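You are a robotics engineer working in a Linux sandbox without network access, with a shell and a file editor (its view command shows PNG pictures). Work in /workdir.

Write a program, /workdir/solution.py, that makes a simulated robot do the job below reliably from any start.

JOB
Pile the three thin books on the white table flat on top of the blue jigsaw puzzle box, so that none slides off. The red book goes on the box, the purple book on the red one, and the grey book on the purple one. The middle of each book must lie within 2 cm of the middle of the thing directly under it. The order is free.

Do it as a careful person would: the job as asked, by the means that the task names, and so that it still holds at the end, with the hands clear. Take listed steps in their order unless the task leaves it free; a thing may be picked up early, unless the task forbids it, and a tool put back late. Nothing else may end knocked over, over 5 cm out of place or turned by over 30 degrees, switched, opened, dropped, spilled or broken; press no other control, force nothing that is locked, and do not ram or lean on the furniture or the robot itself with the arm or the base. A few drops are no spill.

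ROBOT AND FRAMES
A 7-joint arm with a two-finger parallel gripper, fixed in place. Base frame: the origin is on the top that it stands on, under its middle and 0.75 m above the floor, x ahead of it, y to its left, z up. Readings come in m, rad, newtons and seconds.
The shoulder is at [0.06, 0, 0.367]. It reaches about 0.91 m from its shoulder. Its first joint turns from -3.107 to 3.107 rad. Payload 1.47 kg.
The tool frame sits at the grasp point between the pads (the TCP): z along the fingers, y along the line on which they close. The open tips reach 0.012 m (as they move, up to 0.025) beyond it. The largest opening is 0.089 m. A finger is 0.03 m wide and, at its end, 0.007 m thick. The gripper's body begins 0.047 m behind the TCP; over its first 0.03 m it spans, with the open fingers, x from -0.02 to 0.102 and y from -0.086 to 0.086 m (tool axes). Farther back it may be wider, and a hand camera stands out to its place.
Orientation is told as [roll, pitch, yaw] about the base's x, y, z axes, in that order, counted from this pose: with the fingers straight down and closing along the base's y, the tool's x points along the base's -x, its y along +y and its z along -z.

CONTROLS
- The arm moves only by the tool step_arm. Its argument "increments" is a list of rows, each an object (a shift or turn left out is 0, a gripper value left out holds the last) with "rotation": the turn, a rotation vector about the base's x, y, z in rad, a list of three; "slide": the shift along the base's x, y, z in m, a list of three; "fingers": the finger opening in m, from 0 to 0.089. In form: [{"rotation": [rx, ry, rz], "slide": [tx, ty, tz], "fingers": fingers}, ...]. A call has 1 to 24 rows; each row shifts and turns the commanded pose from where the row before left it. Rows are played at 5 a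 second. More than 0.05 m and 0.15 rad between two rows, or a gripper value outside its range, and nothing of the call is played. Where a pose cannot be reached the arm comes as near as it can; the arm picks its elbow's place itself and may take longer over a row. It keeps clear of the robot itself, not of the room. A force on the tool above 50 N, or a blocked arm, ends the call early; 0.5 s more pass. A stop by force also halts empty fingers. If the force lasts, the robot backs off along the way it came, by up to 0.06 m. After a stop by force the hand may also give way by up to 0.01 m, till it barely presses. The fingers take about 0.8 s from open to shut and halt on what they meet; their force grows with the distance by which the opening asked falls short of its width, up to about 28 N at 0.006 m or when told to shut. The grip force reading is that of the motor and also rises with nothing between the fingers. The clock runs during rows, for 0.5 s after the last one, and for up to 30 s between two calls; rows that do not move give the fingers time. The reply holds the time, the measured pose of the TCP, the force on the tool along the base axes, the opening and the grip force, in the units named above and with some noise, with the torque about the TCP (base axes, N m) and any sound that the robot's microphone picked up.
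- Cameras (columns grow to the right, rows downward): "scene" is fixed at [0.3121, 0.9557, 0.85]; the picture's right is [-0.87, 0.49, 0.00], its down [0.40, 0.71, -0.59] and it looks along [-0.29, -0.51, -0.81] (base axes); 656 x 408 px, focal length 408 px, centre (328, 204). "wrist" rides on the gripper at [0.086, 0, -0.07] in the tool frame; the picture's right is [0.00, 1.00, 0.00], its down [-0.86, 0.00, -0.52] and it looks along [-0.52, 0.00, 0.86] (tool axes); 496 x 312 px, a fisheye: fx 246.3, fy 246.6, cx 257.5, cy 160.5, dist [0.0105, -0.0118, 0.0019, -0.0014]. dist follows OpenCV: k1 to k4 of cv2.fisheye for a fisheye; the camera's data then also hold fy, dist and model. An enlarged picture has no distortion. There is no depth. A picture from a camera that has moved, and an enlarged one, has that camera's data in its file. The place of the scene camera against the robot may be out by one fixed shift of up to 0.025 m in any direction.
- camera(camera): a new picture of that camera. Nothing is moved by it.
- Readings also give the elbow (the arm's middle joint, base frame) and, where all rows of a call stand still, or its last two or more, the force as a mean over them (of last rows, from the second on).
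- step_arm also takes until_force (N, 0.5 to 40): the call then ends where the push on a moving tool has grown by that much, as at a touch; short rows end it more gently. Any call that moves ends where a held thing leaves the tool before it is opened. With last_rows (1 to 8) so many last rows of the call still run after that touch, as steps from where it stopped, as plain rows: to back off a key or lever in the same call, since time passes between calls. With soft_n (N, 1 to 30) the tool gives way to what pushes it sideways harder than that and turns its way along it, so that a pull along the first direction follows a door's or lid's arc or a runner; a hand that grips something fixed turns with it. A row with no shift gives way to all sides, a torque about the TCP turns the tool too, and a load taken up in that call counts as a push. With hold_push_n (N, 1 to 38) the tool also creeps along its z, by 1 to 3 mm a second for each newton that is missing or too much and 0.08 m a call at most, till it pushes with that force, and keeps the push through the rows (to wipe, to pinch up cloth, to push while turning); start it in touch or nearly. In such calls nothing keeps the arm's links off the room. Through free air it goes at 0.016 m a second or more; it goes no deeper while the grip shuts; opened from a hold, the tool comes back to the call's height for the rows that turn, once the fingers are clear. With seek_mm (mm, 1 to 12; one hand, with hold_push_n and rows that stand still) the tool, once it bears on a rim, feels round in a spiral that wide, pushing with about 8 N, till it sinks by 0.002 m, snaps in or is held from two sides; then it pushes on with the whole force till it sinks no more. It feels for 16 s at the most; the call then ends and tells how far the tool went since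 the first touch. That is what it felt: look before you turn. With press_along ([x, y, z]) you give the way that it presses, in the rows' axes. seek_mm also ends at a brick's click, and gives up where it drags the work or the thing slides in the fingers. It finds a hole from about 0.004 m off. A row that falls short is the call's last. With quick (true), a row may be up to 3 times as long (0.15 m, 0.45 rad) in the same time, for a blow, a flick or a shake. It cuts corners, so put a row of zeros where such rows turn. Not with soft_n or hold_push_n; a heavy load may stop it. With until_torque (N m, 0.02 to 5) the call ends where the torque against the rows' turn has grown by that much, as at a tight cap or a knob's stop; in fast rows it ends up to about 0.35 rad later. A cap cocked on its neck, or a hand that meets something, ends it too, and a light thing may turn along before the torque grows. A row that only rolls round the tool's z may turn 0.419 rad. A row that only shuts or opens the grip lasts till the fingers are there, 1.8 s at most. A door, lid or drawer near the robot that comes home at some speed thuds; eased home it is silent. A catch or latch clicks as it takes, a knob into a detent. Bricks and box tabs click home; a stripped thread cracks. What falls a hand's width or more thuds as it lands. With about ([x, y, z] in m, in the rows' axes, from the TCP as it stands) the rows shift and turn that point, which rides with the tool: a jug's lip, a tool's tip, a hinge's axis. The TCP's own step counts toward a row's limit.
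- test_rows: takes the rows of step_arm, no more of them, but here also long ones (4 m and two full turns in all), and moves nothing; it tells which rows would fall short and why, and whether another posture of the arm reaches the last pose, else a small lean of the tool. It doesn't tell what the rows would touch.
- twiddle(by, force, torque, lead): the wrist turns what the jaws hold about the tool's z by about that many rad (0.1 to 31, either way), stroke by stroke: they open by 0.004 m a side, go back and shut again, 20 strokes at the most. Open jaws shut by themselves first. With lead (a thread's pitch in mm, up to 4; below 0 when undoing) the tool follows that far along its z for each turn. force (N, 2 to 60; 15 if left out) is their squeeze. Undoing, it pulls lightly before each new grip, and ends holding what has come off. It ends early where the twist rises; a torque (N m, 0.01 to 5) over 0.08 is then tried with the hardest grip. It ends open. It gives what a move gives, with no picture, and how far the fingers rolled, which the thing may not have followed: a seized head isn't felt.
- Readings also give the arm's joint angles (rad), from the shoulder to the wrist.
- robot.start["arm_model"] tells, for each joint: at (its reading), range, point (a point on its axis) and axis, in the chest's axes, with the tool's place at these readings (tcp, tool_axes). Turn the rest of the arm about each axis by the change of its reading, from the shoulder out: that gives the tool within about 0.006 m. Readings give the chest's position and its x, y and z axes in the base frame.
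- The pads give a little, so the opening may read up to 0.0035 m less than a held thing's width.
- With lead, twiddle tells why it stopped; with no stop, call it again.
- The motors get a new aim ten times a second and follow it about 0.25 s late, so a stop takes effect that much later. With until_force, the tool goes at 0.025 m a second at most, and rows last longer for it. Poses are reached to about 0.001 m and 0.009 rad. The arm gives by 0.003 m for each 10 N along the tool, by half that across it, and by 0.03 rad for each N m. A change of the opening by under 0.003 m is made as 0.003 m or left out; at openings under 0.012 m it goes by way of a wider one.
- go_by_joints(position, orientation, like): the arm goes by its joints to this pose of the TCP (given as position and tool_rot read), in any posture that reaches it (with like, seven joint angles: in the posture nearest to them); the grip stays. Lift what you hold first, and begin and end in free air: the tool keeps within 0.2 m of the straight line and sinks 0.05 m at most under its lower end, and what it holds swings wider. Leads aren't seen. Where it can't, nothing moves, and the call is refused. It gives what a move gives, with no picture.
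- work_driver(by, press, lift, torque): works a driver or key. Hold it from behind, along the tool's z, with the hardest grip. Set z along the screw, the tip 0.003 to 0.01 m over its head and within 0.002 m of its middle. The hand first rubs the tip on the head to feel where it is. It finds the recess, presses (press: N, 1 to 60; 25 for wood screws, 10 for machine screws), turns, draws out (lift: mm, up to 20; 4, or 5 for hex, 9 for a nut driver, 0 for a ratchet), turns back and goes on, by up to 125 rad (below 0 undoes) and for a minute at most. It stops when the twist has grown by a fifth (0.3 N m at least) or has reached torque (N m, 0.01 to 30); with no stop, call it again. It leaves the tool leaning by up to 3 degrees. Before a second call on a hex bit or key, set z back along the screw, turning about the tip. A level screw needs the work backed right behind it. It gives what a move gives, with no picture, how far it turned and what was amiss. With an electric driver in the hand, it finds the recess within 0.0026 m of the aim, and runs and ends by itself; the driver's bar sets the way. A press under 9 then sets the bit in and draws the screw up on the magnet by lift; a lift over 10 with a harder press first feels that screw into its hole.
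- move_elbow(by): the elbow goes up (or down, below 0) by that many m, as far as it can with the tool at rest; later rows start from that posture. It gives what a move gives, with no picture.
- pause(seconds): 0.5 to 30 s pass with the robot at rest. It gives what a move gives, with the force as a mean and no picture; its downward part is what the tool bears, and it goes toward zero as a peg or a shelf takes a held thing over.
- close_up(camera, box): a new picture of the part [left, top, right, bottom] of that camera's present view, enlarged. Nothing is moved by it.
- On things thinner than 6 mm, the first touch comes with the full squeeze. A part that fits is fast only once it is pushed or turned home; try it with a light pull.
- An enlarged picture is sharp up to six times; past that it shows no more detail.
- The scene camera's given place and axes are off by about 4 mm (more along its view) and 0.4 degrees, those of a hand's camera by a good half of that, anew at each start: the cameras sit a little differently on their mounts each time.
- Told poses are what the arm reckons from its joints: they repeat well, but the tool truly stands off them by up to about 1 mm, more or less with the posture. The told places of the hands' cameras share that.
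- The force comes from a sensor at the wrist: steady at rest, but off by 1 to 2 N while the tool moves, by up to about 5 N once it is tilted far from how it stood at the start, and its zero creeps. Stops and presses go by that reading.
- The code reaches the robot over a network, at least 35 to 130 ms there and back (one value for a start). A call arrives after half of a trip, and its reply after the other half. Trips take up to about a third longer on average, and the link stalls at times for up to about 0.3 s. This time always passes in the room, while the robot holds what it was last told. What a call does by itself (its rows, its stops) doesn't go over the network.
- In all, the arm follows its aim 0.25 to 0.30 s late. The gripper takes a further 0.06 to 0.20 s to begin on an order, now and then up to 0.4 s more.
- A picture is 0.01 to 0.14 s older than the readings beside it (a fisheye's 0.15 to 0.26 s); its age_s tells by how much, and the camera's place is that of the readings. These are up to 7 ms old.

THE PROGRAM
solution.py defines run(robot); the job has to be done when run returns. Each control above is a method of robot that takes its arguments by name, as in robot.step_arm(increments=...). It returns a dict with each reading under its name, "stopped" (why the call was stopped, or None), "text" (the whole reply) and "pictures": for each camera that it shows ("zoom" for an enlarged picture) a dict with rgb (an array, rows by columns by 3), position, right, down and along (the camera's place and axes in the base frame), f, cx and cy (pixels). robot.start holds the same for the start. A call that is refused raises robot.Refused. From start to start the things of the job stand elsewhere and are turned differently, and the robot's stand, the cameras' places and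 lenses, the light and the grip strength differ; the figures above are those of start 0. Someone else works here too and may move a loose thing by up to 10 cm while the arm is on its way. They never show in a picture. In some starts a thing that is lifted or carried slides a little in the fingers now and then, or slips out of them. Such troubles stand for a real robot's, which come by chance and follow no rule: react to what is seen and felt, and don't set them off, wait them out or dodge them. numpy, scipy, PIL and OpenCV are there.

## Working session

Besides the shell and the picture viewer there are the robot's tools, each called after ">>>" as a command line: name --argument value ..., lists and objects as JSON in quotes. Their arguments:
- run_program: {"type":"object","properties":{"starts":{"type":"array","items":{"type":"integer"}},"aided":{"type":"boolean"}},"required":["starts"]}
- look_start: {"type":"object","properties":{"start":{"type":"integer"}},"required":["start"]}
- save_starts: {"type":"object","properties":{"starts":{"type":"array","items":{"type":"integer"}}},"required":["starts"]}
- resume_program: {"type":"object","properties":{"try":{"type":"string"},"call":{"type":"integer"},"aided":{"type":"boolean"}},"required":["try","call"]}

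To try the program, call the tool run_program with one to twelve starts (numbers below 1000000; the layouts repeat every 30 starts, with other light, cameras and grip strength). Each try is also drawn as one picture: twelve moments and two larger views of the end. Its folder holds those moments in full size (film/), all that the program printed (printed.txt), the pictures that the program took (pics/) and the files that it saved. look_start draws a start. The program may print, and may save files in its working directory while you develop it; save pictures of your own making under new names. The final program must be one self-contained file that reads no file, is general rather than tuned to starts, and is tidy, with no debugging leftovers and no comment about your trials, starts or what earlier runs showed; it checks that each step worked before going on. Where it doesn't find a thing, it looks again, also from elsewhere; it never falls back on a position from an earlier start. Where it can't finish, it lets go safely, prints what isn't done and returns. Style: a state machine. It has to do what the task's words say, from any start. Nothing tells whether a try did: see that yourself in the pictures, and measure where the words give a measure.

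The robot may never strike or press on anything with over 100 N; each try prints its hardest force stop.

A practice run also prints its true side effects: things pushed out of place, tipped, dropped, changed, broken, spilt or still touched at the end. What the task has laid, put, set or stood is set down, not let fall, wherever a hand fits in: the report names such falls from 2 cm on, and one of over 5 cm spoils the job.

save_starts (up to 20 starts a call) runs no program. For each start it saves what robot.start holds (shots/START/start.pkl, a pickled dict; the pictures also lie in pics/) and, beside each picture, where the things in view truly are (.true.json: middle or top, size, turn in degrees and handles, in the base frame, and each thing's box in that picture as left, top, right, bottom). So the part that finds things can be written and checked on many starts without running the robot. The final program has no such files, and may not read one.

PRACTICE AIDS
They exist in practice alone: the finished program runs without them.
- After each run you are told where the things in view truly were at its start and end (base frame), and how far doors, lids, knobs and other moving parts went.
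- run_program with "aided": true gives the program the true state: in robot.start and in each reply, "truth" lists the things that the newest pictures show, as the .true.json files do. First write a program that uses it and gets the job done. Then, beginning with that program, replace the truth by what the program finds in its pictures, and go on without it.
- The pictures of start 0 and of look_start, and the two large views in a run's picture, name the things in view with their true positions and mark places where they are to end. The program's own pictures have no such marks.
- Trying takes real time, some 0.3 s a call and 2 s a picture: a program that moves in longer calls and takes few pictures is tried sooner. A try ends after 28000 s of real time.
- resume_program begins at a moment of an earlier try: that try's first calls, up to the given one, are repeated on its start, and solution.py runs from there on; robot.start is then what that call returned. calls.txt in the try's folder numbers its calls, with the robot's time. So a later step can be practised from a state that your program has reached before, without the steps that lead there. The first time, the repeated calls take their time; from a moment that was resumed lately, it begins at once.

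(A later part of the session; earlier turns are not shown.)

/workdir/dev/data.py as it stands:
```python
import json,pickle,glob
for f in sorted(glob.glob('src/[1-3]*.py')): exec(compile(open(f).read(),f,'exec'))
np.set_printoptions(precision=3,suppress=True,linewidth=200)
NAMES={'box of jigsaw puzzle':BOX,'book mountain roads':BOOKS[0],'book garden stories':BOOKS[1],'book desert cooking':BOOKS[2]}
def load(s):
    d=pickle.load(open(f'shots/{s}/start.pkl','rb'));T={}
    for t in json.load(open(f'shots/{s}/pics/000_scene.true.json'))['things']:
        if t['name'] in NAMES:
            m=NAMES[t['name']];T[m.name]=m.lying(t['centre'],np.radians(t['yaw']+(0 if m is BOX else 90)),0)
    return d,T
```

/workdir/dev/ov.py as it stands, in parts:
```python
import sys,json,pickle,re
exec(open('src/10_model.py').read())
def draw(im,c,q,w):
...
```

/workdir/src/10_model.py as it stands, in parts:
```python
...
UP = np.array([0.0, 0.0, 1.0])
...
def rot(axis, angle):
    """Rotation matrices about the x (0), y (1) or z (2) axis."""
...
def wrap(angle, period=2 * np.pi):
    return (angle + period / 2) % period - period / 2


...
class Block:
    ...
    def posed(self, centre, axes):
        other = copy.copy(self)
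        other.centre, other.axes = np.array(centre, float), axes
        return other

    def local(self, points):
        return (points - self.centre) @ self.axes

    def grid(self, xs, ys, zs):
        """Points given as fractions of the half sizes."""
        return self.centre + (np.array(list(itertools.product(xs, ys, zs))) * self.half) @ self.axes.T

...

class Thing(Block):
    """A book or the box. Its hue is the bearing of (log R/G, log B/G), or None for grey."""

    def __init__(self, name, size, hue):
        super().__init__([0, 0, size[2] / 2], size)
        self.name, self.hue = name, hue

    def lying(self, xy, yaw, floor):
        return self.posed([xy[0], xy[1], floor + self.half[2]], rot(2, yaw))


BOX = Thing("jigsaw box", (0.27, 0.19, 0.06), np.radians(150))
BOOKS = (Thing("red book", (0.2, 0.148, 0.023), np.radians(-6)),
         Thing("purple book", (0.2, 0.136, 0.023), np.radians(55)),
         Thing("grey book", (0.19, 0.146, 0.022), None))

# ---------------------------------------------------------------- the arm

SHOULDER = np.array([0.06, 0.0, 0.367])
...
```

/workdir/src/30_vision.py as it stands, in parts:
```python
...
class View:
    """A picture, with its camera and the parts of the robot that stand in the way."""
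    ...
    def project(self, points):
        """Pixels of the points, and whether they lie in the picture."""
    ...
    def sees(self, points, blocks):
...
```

```bash
cd /workdir; python3 - <<'E'
s=open('src/10_model.py').read()
a=s.index('class Thing(Block)');b=s.index('# ---------------------------------------------------------------- the arm')
s=s[:a]+'''class Thing(Block):
    """A book or the box, with its colour as `likeness` takes it."""

    def __init__(self, name, size, colour):
        super().__init__([0, 0, size[2] / 2], size)
        self.name, self.colour = name, colour

    def lying(self, xy, yaw, floor):
        return self.posed([xy[0], xy[1], floor + self.half[2]], rot(2, yaw))


BOX = Thing("jigsaw box", (0.27, 0.19, 0.06), (131, 35, 0.22))
BOOKS = (Thing("red book", (0.2, 0.148, 0.023), (-9, 22, 0.36)),
         Thing("purple book", (0.2, 0.136, 0.023), (50, 40, 0.16)),
         Thing("grey book", (0.19, 0.146, 0.022), None))
FLOOR_COLOUR = (-46, 25, 0.24)

'''+s[b:]
open('src/10_model.py','w').write(s)
E
cat >> src/30_vision.py <<'E'

def ramp(value, low, high):
    return np.clip((value - low) / (high - low), 0, 1)


def likeness(colours, colour):
    """How well log colours match (hue, hue tolerance, least saturation), from 0 to 1; None is grey."""
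    red, blue = colours[..., 0] - colours[..., 1], colours[..., 2] - colours[..., 1]
    saturation = np.hypot(red, blue)
    if colour is None:
        return ramp(saturation, 0.27, 0.17) * ramp(colours[..., 1], np.log(40), np.log(60))
    hue, tolerance, least = colour
    off = np.abs(wrap(np.degrees(np.arctan2(blue, red)) - hue, 360))
    return ramp(off, tolerance * 1.2, tolerance * 0.8) * ramp(saturation, least * 0.7, least * 1.3)


def edge_strength(view, points, normal, shifts, colour):
    """Step in colour across short pieces of an edge (pieces by samples by 3), for each shift along its normal.

    Returns the step, from 0 to 1, and how well the inner side has the given colour.
    """
    ends = view.project(points[:, [0, -1]])[0]
    run = ends[:, 1] - ends[:, 0]
    across = view.project(points[:, 0] + 0.001 * normal)[0] - ends[:, 0]
    per_mm = np.abs(run[:, 0] * across[:, 1] - run[:, 1] * across[:, 0]) / np.linalg.norm(run, axis=1)
    pixel = np.clip(0.001 / (per_mm + 1e-6), 0.0008, 0.006)

    def beside(pixels):
        offsets = shifts + pixels * pixel[:, None]
        return view.colours(points[:, None] + offsets[..., None, None] * normal).mean(2)

    step = np.linalg.norm(beside(1) - beside(-1), axis=-1)
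    window = 1 + 2 * int(2.5 * pixel.mean() / (shifts[1] - shifts[0]))
    return step / (maximum_filter(step, (1, window)) + 0.07), likeness(beside(-2.8), colour)


def outline_pieces(thing, view, blocks, shifts):
    """The visible pieces of a thing's level edges: (axis, sign, place along the edge, is top, strengths)."""
    pieces = []
    for axis, sign in itertools.product((0, 1), (1, -1)):
        normal, along = sign * thing.axes[:, axis], thing.axes[:, 1 - axis]
        count = round(thing.half[1 - axis] / 0.011)
        places = np.linspace(-1, 1, count * 7).reshape(count, 7) * (thing.half[1 - axis] - 0.008)
        facing = sign * thing.local(view.eye)[axis] > thing.half[axis] + 0.04
        for level in (1, -1) if facing else (1,):
            middle = thing.centre + normal * thing.half[axis] + level * thing.half[2] * thing.axes[:, 2]
            points = middle + places[..., None] * along
            seen = view.sees(points + 0.003 * UP, blocks).all(1)
            if seen.any():
                step, like = edge_strength(view, points[seen], normal, shifts, thing.colour)
                strengths = step * like if level == 1 else 0.6 * step
                pieces += [(axis, sign, p, level == 1, s) for p, s in zip(places[seen].mean(1), strengths)]
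    return pieces


def refine(thing, views, blocks, span=0.015):
    """Shift and turn a thing in its plane until its edges match the views; returns it and a score from 0 to 1."""
    for reach in (span, min(span, 0.008), 0.004):
        shifts = np.arange(-reach - 0.012, reach + 0.0121, 0.0005)
        pieces = [piece for view in views for piece in outline_pieces(thing, view, blocks, shifts)]
        if len({piece[0] for piece in pieces}) < 2:
            return thing, 0.0
        axis, sign, place, is_top, strengths = (np.array(column) for column in zip(*pieces))
        moves = np.arange(-reach, reach + 1e-6, 0.0005)
        turns = np.linspace(-1, 1, 41) * min(7 * reach, 0.25)
        swing = np.where(axis == 0, -place, place)
        offsets = sign[:, None, None] * (moves + swing[:, None, None] * turns[:, None])
        index = np.clip(np.rint((offsets - shifts[0]) / 0.0005).astype(int), 0, len(shifts) - 1)
        fit = gaussian_filter1d(strengths, 1.0, axis=1)[np.arange(len(pieces))[:, None, None], index]
        sums = [fit[axis == a].sum(0) for a in (0, 1)]
        turn = np.argmax(sums[0].max(1) + sums[1].max(1))
        best = np.array([total[turn].argmax() for total in sums])
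        thing = thing.posed(thing.centre + thing.axes[:, :2] @ moves[best], thing.axes @ rot(2, turns[turn]))
    matched = ramp(fit[np.arange(len(pieces)), turn, best[axis]], 0.15, 0.45)
    least = min(matched[is_top & (axis == a)].sum() for a in (0, 1))
    edges = matched[is_top].sum() / (is_top.sum() + 2) * ramp(least, 0.5, 3)
    return thing, float(edges * face_match(thing, views, blocks))


def face_match(thing, views, blocks):
    """The share of a thing's visible top that is plain and of its colour."""
    steps = np.linspace(-0.85, 0.85, 13)
    points = thing.grid(steps, steps, [1])
    patches = points[:, None] + np.array([[-1, -1], [-1, 1], [1, -1], [1, 1]]) @ thing.axes[:, :2].T * 0.004
    shares = []
    for view in views:
        colours = view.colours(patches)[view.sees(points, blocks)]
        plain = ramp(np.ptp(colours.mean(2), axis=1), 0.3, 0.15)
        shares += list(plain * likeness(colours.mean(1), thing.colour))
    return sum(shares) / max(len(shares), 20)


def top_view(view, centre, radius, height, blocks, cell):
    """A level plane as seen from above: its points, log colours and which of them the view shows."""
    steps = np.arange(-round(radius / cell), round(radius / cell) + 1) * cell
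    x, y = np.meshgrid(centre[0] + steps, centre[1] + steps)
    points = np.stack([x, y, np.full_like(x, height)], -1)
    return points, view.colours(points), view.sees(points, blocks)


def guesses(thing, view, blocks, centre, radius, count=5):
    """The likeliest poses of a thing at its present height, within a radius of a centre."""
    cell = 0.005
    points, colours, seen = top_view(view, centre, radius + 0.18, thing.top, blocks, cell)
    size, half = len(points), np.rint(thing.half[:2] / cell).astype(int)
    layers = np.dstack([colours, likeness(colours, thing.colour) * seen]).astype(np.float32)
    seen = cv2.erode(seen.astype(np.float32), np.ones((3, 3)))
    scores, yaws = np.zeros((size, size), np.float32), np.zeros((size, size))
    for degrees in range(0, 180, 4):
        warp = cv2.getRotationMatrix2D(((size - 1) / 2,) * 2, degrees, 1)
        view_layers, valid = (cv2.warpAffine(layer, warp, (size, size)) for layer in (layers, seen))
        colours, like = view_layers[..., :3], view_layers[..., 3]
        strength, weight = 0, 2.0
        for axis in (0, 1):
            third = 2 * half[1 - axis] // 3
            piece = (1, third) if axis == 0 else (third, 1)
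            step = cv2.blur(np.roll(colours, 1, 1 - axis) - np.roll(colours, -1, 1 - axis), piece)
            step = np.sqrt(np.einsum("ijk,ijk->ij", step, step))
            shown, inner = cv2.blur(valid, piece) > 0.9, cv2.blur(like, piece)
            for sign in (1, -1):
                cue = step / (step + 0.1) * shown * np.roll(inner, 2 * sign, 1 - axis)
                for place in (-third, 0, third):
                    shift = ((-sign * half[axis], place), (1 - axis, axis))
                    strength = strength + np.roll(cue, *shift)
                    weight = weight + np.roll(shown, *shift)
        face = tuple(int(h) for h in 2 * half - 3)
        rough = np.abs(cv2.Laplacian(colours[..., 1], -1, ksize=3)) > 0.6
        filled = cv2.blur(like * ~rough, face) / np.maximum(cv2.blur(valid, face), 0.3)
        score = cv2.warpAffine((strength / weight * np.minimum(filled, 1) ** 2).astype(np.float32), warp,
                               (size, size), flags=cv2.INTER_LINEAR | cv2.WARP_INVERSE_MAP)
        yaws[score > scores] = np.radians(degrees)
        scores = np.maximum(scores, score)
    near = np.hypot(points[..., 0] - centre[0], points[..., 1] - centre[1]) < radius
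    peaks = np.argwhere(near & (scores > 0.08) & (scores == maximum_filter(scores, 7)))
    peaks = sorted(map(tuple, peaks), key=lambda peak: -scores[peak])[:count]
    return [thing.lying(points[peak], yaws[peak], thing.top - 2 * thing.half[2]) for peak in peaks]


def search(thing, view, blocks, centre, radius):
    """The best fit of a thing in one view, and its score."""
    fits = [refine(guess, [view], blocks) for guess in guesses(thing, view, blocks, centre, radius)]
    return max(fits, key=lambda fit: fit[1], default=(thing, 0.0))

E
cat > dev/t1.py <<'E'
exec(open('dev/data.py').read())
import time,sys
for s in range(40):
    d,T=load(s);row=''
    for cam in sys.argv[1:]:
        v=View(d['pictures'][cam],d);found=[];t0=time.time()
        for m in (BOX,)+BOOKS:
            t,sc=search(m,v,found,SHOULDER,0.95)
            e=(t.centre-T[m.name].centre)[:2]*1000
            row+=' | %.2f %4.0f %4.0f %5.1f'%(sc,*e,np.degrees(wrap(t.yaw-T[m.name].yaw,np.pi)))
            if sc>.5: found.append(t)
    print(s,row,'%.1fs'%(time.time()-t0),flush=True)
E
python3 dev/t1.py scene > dev/o1.txt & python3 dev/t1.py wrist > dev/o2.txt; wait; paste dev/o1.txt dev/o2.txt
```

```text
0  | 0.78   -7   -1  -0.4 | 0.92   -4   -5  -0.5 | 0.79   -4  -11  -1.8 | 0.91   -2    1   0.1 4.5s	0  | 0.00   18 -686  -8.0 | 0.84   -2    1  -0.4 | 0.72   -2    2  -0.4 | 0.68  -32 -697  -0.7 4.1s
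1  | 0.95   -6   -6  -0.3 | 0.94   -4   -6   0.3 | 0.94   -2   -6   0.2 | 0.92   -6   -2  -0.2 4.1s	1  | 0.00  -11 -375  -2.0 | 0.00 -260 -500 -90.0 | 0.00 -260 -250 -90.0 | 0.63  586 -919 -33.6 3.8s
2  | 0.88  -10   -7   0.0 | 0.91   -5   -9   0.7 | 0.91   -9  -16  -0.5 | 0.81    1   -3  -0.1 4.7s	2  | 0.00 -228 -407   3.0 | 0.83    2   -4   0.1 | 0.82    3   -4  -0.5 | 0.94    3   -2   0.1 4.0s
3  | 0.93  -13   -4  -0.4 | 0.94  -12   -8   0.0 | 0.93  -15  -12   0.3 | 0.77   -9   -6  -0.7 4.4s	3  | 0.72  -10  -38   0.0 | 0.93   -2    3   0.6 | 0.88   -5    1  -0.2 | 0.89 -338 -807 -89.8 4.1s
4  | 0.89  -12  -27   0.3 | 0.94  -11  -15  -0.1 | 0.94   -7  -17  -0.6 | 0.91  -13  -14  -0.1 4.5s	4  | 0.93   -4    8   0.1 | 0.93  -14   -1  -0.5 | 0.94  -10   -2  -0.3 | 0.83   -5   -2   0.1 3.9s
5  | 0.94   -7   -3   0.4 | 0.86   -3   -5  -0.1 | 0.94   -3   -8   0.4 | 0.84   -4    0   0.3 4.7s	5  | 0.52   -4   -3   0.3 | 0.94   -3   -2   0.1 | 0.89   -3   -4  -0.5 | 0.92   -2   -4  -0.5 4.2s
6  | 0.95   -4   -3   0.0 | 0.94   -3   -8  -0.0 | 0.94   -4   -9  -0.0 | 0.87   -0   -6   0.2 4.5s	6  | 0.86   -3   -2   0.0 | 0.76   -3   -2  -0.0 | 0.89    2    3  -0.2 | 0.89   -3   -2   1.0 4.6s
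7  | 0.68  -33   -7   0.3 | 0.88  -17   -7  -0.4 | 0.90  -24  -13  -0.2 | 0.71 -501 -286  -0.2 4.7s	7  | 0.80   -1    1  -0.3 | 0.86    2    3  -0.2 | 0.87    1    4  -0.2 | 0.67 -257 -676 -89.5 4.4s
8  | 0.95  -13   -2  -0.1 | 0.81   -8   -7   0.1 | 0.94  -11  -11   0.2 | 0.76 -761  227  88.6 4.4s	8  | 0.00 -302 -510  56.0 | 0.79   -3   -6   0.2 | 0.86   -2   -5   0.4 | 0.93   -4   -5   0.0 4.4s
9  | 0.88    4   -7  -0.8 | 0.94    2   -5  -1.0 | 0.93   -1   -3  -0.5 | 0.83 -991  -34  89.3 4.5s	9  | 0.00 -250 -566 -54.0 | 0.93    0    5  -0.1 | 0.92   -0    2   0.2 | 0.48   -9    9  -5.4 4.3s
10  | 0.74   -1    5   0.1 | 0.94   -1   -1  -1.3 | 0.91   -3   -2  -0.8 | 0.94    4   -1  -0.4 4.6s	10  | 0.00 -298 -514 -43.0 | 0.88   -1   -1  -0.4 | 0.00 -290    7 -45.0 | 0.94    2    3  -0.4 4.1s
11  | 0.91   -3   -4  -0.4 | 0.94   -5    1  -0.3 | 0.94   -1    1   0.1 | 0.81 -313   64   0.1 4.4s	11  | 0.87   -0    1   0.1 | 0.94   -5    0   0.2 | 0.93   -3   -0   0.1 | 0.86   -1   -1  -0.1 4.5s
12  | 0.86    4   12  -0.6 | 0.94    7    6  -0.7 | 0.94    4    6  -0.3 | 0.94   11    8  -0.7 4.4s	12  | 0.86   -1    1  -0.2 | 0.73   -3   -0  -0.4 | 0.93    0    5  -0.4 | 0.93   -0    2  -0.3 4.6s
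13  | 0.84  -18    8  -0.4 | 0.82  -13   -1  -0.4 | 0.92  -17   -4  -0.0 | 0.78   -9    5   0.7 4.5s	13  | 0.00 -249 -509  14.0 | 0.81   -4    0   0.1 | 0.82   -0   -0  -0.0 | 0.94   -3   -1   0.2 4.1s
14  | 0.92  -14   -0   0.5 | 0.94  -10   -2  -0.1 | 0.92  -12   -5   0.1 | 0.74   -8    1   0.6 4.7s	14  | 0.95    1   -3   0.2 | 0.89    3   -5   0.2 | 0.91    4   -3   0.6 | 0.93    6   -4   0.1 4.2s
15  | 0.95  -10   -3  -0.1 | 0.80   -3   -6   0.3 | 0.93   -5   -8   0.4 | 0.82   -3   -3   0.7 4.5s	15  | 0.91   -3   -3  -0.1 | 0.85   -2   -4   0.3 | 0.94    0   -2   0.1 | 0.94   -1   -2  -0.5 4.4s
16  | 0.94    5   -7  -0.1 | 0.94    7   -5  -0.1 | 0.94    5   -7   0.3 | 0.89    5   -5   0.3 3.8s	16  | 0.88   -5   -2   0.6 | 0.77   -1    2   0.2 | 0.88   -0   -1   0.6 | 0.88  -12    0  -3.1 4.1s
17  | 0.78   -5  -11  -0.3 | 0.94   -4   -5  -0.3 | 0.93   -0   -5  -0.3 | 0.81 -241  265   0.8 4.6s	17  | 0.54    2   63  -0.6 | 0.00 -550 -160   0.0 | 0.48    0   -2  -0.8 | 0.94   -1   -1  -0.3 4.0s
18  | 0.94   -4  -15  -0.6 | 0.94   -2   -7  -0.3 | 0.94    2   -8  -0.3 | 0.84 -788  374   0.1 4.3s	18  | 0.85    0    3  -1.1 | 0.86    1   -1  -0.3 | 0.91   -2   -1   0.8 | 0.89   -1    1   0.2 4.2s
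19  | 0.93   -1   -8   0.3 | 0.94   -1  -11   0.3 | 0.92   -0  -13   1.3 | 0.84 -939 -525 -12.8 4.2s	19  | 0.89    4   -0  -0.1 | 0.79    5   -0  -0.3 | 0.88    5    2  -0.5 | 0.92    5   -0   0.1 4.2s
20  | 0.93   -9    7   0.1 | 0.94   -5    5   0.0 | 0.93   -6    2  -0.1 | 0.94   -4    6  -0.0 4.7s	20  | 0.85    1  -33  -0.1 | 0.77   -2   -2   0.2 | 0.83   -0   -0   0.1 | 0.89  -14  -14   2.3 4.2s
21  | 0.83   -5    5   0.3 | 0.94   -2    4  -0.0 | 0.94   -3    2  -0.4 | 0.94   -1    4  -0.4 3.9s	21  | 0.00 -163 -349 -50.0 | 0.93    5    2   0.1 | 0.89    5    3  -0.7 | 0.87    5    2   0.5 4.5s
22  | 0.90    5   -0  -0.8 | 0.94    5   -2  -0.4 | 0.94    5   -1  -0.0 | 0.94    5   -2  -0.3 4.7s	22  | 0.00 -396 -620  38.0 | 0.92    5    4   0.1 | 0.00 -325  -28 -45.0 | 0.91   10   -1   1.2 3.9s
23  | 0.93   -5    5   0.1 | 0.94   -2    0  -0.1 | 0.94   -1   -0   0.3 | 0.93   -2    2   0.2 4.4s	23  | 0.59  -12  -26   0.0 | 0.49    3   -3   1.9 | 0.94    1    0  -0.5 | 0.92    2   -1   0.1 4.6s
24  | 0.51  -17   17   0.0 | 0.94   -9    8   0.1 | 0.76  -14    4  -0.0 | 0.81   -3   14  -0.2 4.8s	24  | 0.93    0   -1  -0.4 | 0.86   -6    1   1.1 | 0.92    1    6  -0.0 | 0.91   -1   -2  -1.1 4.3s
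25  | 0.52   13   -5   1.8 | 0.71  -11    7   0.2 | 0.93  -14    3   0.0 | 0.81 -1055  -51 -88.7 5.0s	25  | 0.00 -263 -376 -67.0 | 0.94    0    1  -0.1 | 0.86   -1   -1  -0.0 | 0.93   -4   -1  -0.2 4.5s
26  | 0.68    8  -17  -0.8 | 0.94   -8   11  -0.4 | 0.92  -11    8   0.1 | 0.93   -5   14   0.1 4.5s	26  | 0.00 -310 -386  80.0 | 0.89   -2    3   0.1 | 0.00 -290    7 -45.0 | 0.86    0    4  -0.2 4.4s
27  | 0.91  -25    6  -0.4 | 0.94  -21   -1  -0.4 | 0.94  -25   -4  -0.4 | 0.94  -16    2  -0.4 4.9s	27  | 0.88   -2   -3  -0.6 | 0.77   -4    0   0.1 | 0.88   -1    1  -1.3 | 0.92   -2   -4   0.6 4.6s
28  | 0.60   -9    5  -0.2 | 0.94   -4   -4  -0.4 | 0.90   -8   -6   0.1 | 0.94    0   -2  -0.4 5.3s	28  | 0.00 -325 -642 -65.0 | 0.74   -2    2   0.2 | 0.85   -4    1   0.3 | 0.89   -8   -1  -0.0 4.6s
29  | 0.93    0    3  -0.0 | 0.83   -1    1  -0.4 | 0.94   -1    3  -0.3 | 0.94    1    2  -0.4 4.5s	29  | 0.91   -0   -1   0.1 | 0.89    1    3  -0.3 | 0.79    1   -0   0.1 | 0.84 -516 -468  -0.1 4.8s
30  | 0.85   -9   -5   0.7 | 0.94   -5   -3   0.6 | 0.93   -2   -6   0.6 | 0.94   -7    0   0.6 4.9s	30  | 0.00   18 -686  -8.0 | 0.75   -1    2  -0.1 | 0.86    3    3   0.4 | 0.89   -1    0   0.9 4.3s
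31  | 0.91    0    5  -0.4 | 0.94    2    5  -0.0 | 0.94    2    2  -0.1 | 0.88    1    7   0.1 4.7s	31  | 0.00  -11 -375  -2.0 | 0.00 -260 -500 -90.0 | 0.00 -260 -250 -90.0 | 0.72  619 -956  89.4 4.2s
32  | 0.87   -7   -1  -0.5 | 0.94   -8   -1  -0.3 | 0.91   -8   -2  -1.1 | 0.94   -4   -3  -0.3 5.0s	32  | 0.81   -2   -5  -1.1 | 0.79    0   -1  -0.2 | 0.90   -1   -0  -0.1 | 0.89   -1   -2   0.3 4.9s
33  | 0.69   -0    9  -0.4 | 0.94    0    5  -0.4 | 0.94   -3    2  -0.4 | 0.94    4    7  -0.2 4.7s	33  | 0.87   -4   -2   0.4 | 0.86   -5   -1   1.3 | 0.91   -1    3  -0.8 | 0.94   -6   -0   0.3 5.0s
34  | 0.94   -9   -1  -1.0 | 0.94   -8   -0  -0.8 | 0.94   -7   -2  -0.5 | 0.77   -9    1  -0.5 4.9s	34  | 0.75  -10   12  -0.1 | 0.78  -13    2  -0.6 | 0.82  -14   -1   0.2 | 0.92   -4    8  -0.4 5.0s
35  | 0.84   -5    1   0.6 | 0.94   -2   -3  -0.1 | 0.94   -2   -8  -0.0 | 0.83   -2   -0   0.2 4.9s	35  | 0.94    0   -2   0.0 | 0.92   -0   -4  -0.7 | 0.00 -260 -200 -90.0 | 0.83  -20  -24  88.7 4.6s
36  | 0.92   -3   -0  -0.3 | 0.94   -1   -4  -0.1 | 0.91   -2   -7   0.7 | 0.93    2   -2  -0.2 5.0s	36  | 0.94   -3    2  -0.2 | 0.94   -2   -1  -0.2 | 0.91   -2   -1   0.2 | 0.67 -341 -650   0.5 4.3s
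37  | 0.86  -15  -20  -0.1 | 0.94  -12  -21  -0.0 | 0.92  -15  -25   0.3 | 0.64   -7  -17   1.0 5.2s	37  | 0.00 -232 -318 -63.0 | 0.94   -3    3  -0.1 | 0.83   -3    3  -0.4 | 0.85 -312 -710 -89.7 4.5s
38  | 0.86   -6   -3  -0.1 | 0.94   -3   -2  -0.1 | 0.93   -3   -3   0.3 | 0.94   -2   -1  -0.1 4.3s	38  | 0.92    0    3  -0.2 | 0.87    3    3  -0.0 | 0.93    2    5  -0.9 | 0.94    4    1  -0.2 4.7s
39  | 0.83    1   -1   0.6 | 0.94    7   -2   0.2 | 0.92    8   -4   0.5 | 0.87    6    2   0.5 4.1s	39  | 0.87   -1    1   0.0 | 0.50    3    0   0.6 | 0.91    3    0  -0.9 | 0.93    9    1   0.1 4.6s
```

```bash
cd /workdir; cat >> dev/data.py <<'E'
def overlay(rgb,v,things,col=(0,255,0),k=1,im=None):
    if im is None: im=cv2.resize(np.ascontiguousarray(rgb[:,:,::-1]),None,fx=k,fy=k,interpolation=cv2.INTER_CUBIC)
    g=np.linspace(-1,1,15)
    for t in things:
        for P in (t.grid(g,[1],[1]),t.grid(g,[-1],[1]),t.grid([1],g,[1]),t.grid([-1],g,[1])):
            px,ok=v.project(P)
            if ok.sum()>1: cv2.polylines(im,[np.rint(((px[ok]+.5)*k-.5)*16).astype(np.int32)],False,col,1,cv2.LINE_AA,4)
    return im
def sheet(ims,cols,name='dev/a.png'):
    h=max(i.shape[0] for i in ims);w=max(i.shape[1] for i in ims)
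    ims=[cv2.copyMakeBorder(i,0,h-i.shape[0],0,w-i.shape[1],0) for i in ims]
    while len(ims)%cols: ims.append(ims[0]*0)
    cv2.imwrite(name,np.vstack([np.hstack(ims[i:i+cols]) for i in range(0,len(ims),cols)]))
E
cat > dev/t2.py <<'E'
exec(open('dev/data.py').read())
ims=[]
for s,cam in ((4,'wrist'),(35,'wrist'),(39,'wrist'),(8,'scene'),(25,'scene'),(11,'scene')):
    d,T=load(s);v=View(d['pictures'][cam],d);found=[]
    for m in (BOX,)+BOOKS:
        t,sc=search(m,v,found,SHOULDER,0.95)
        if sc>.4: found.append(t)
    ims.append(overlay(d['pictures'][cam]['rgb'],v,found,k=1.32 if cam=='wrist' else 1))
sheet(ims,3)
E
python3 dev/t2.py
```

```text
(no output)
```

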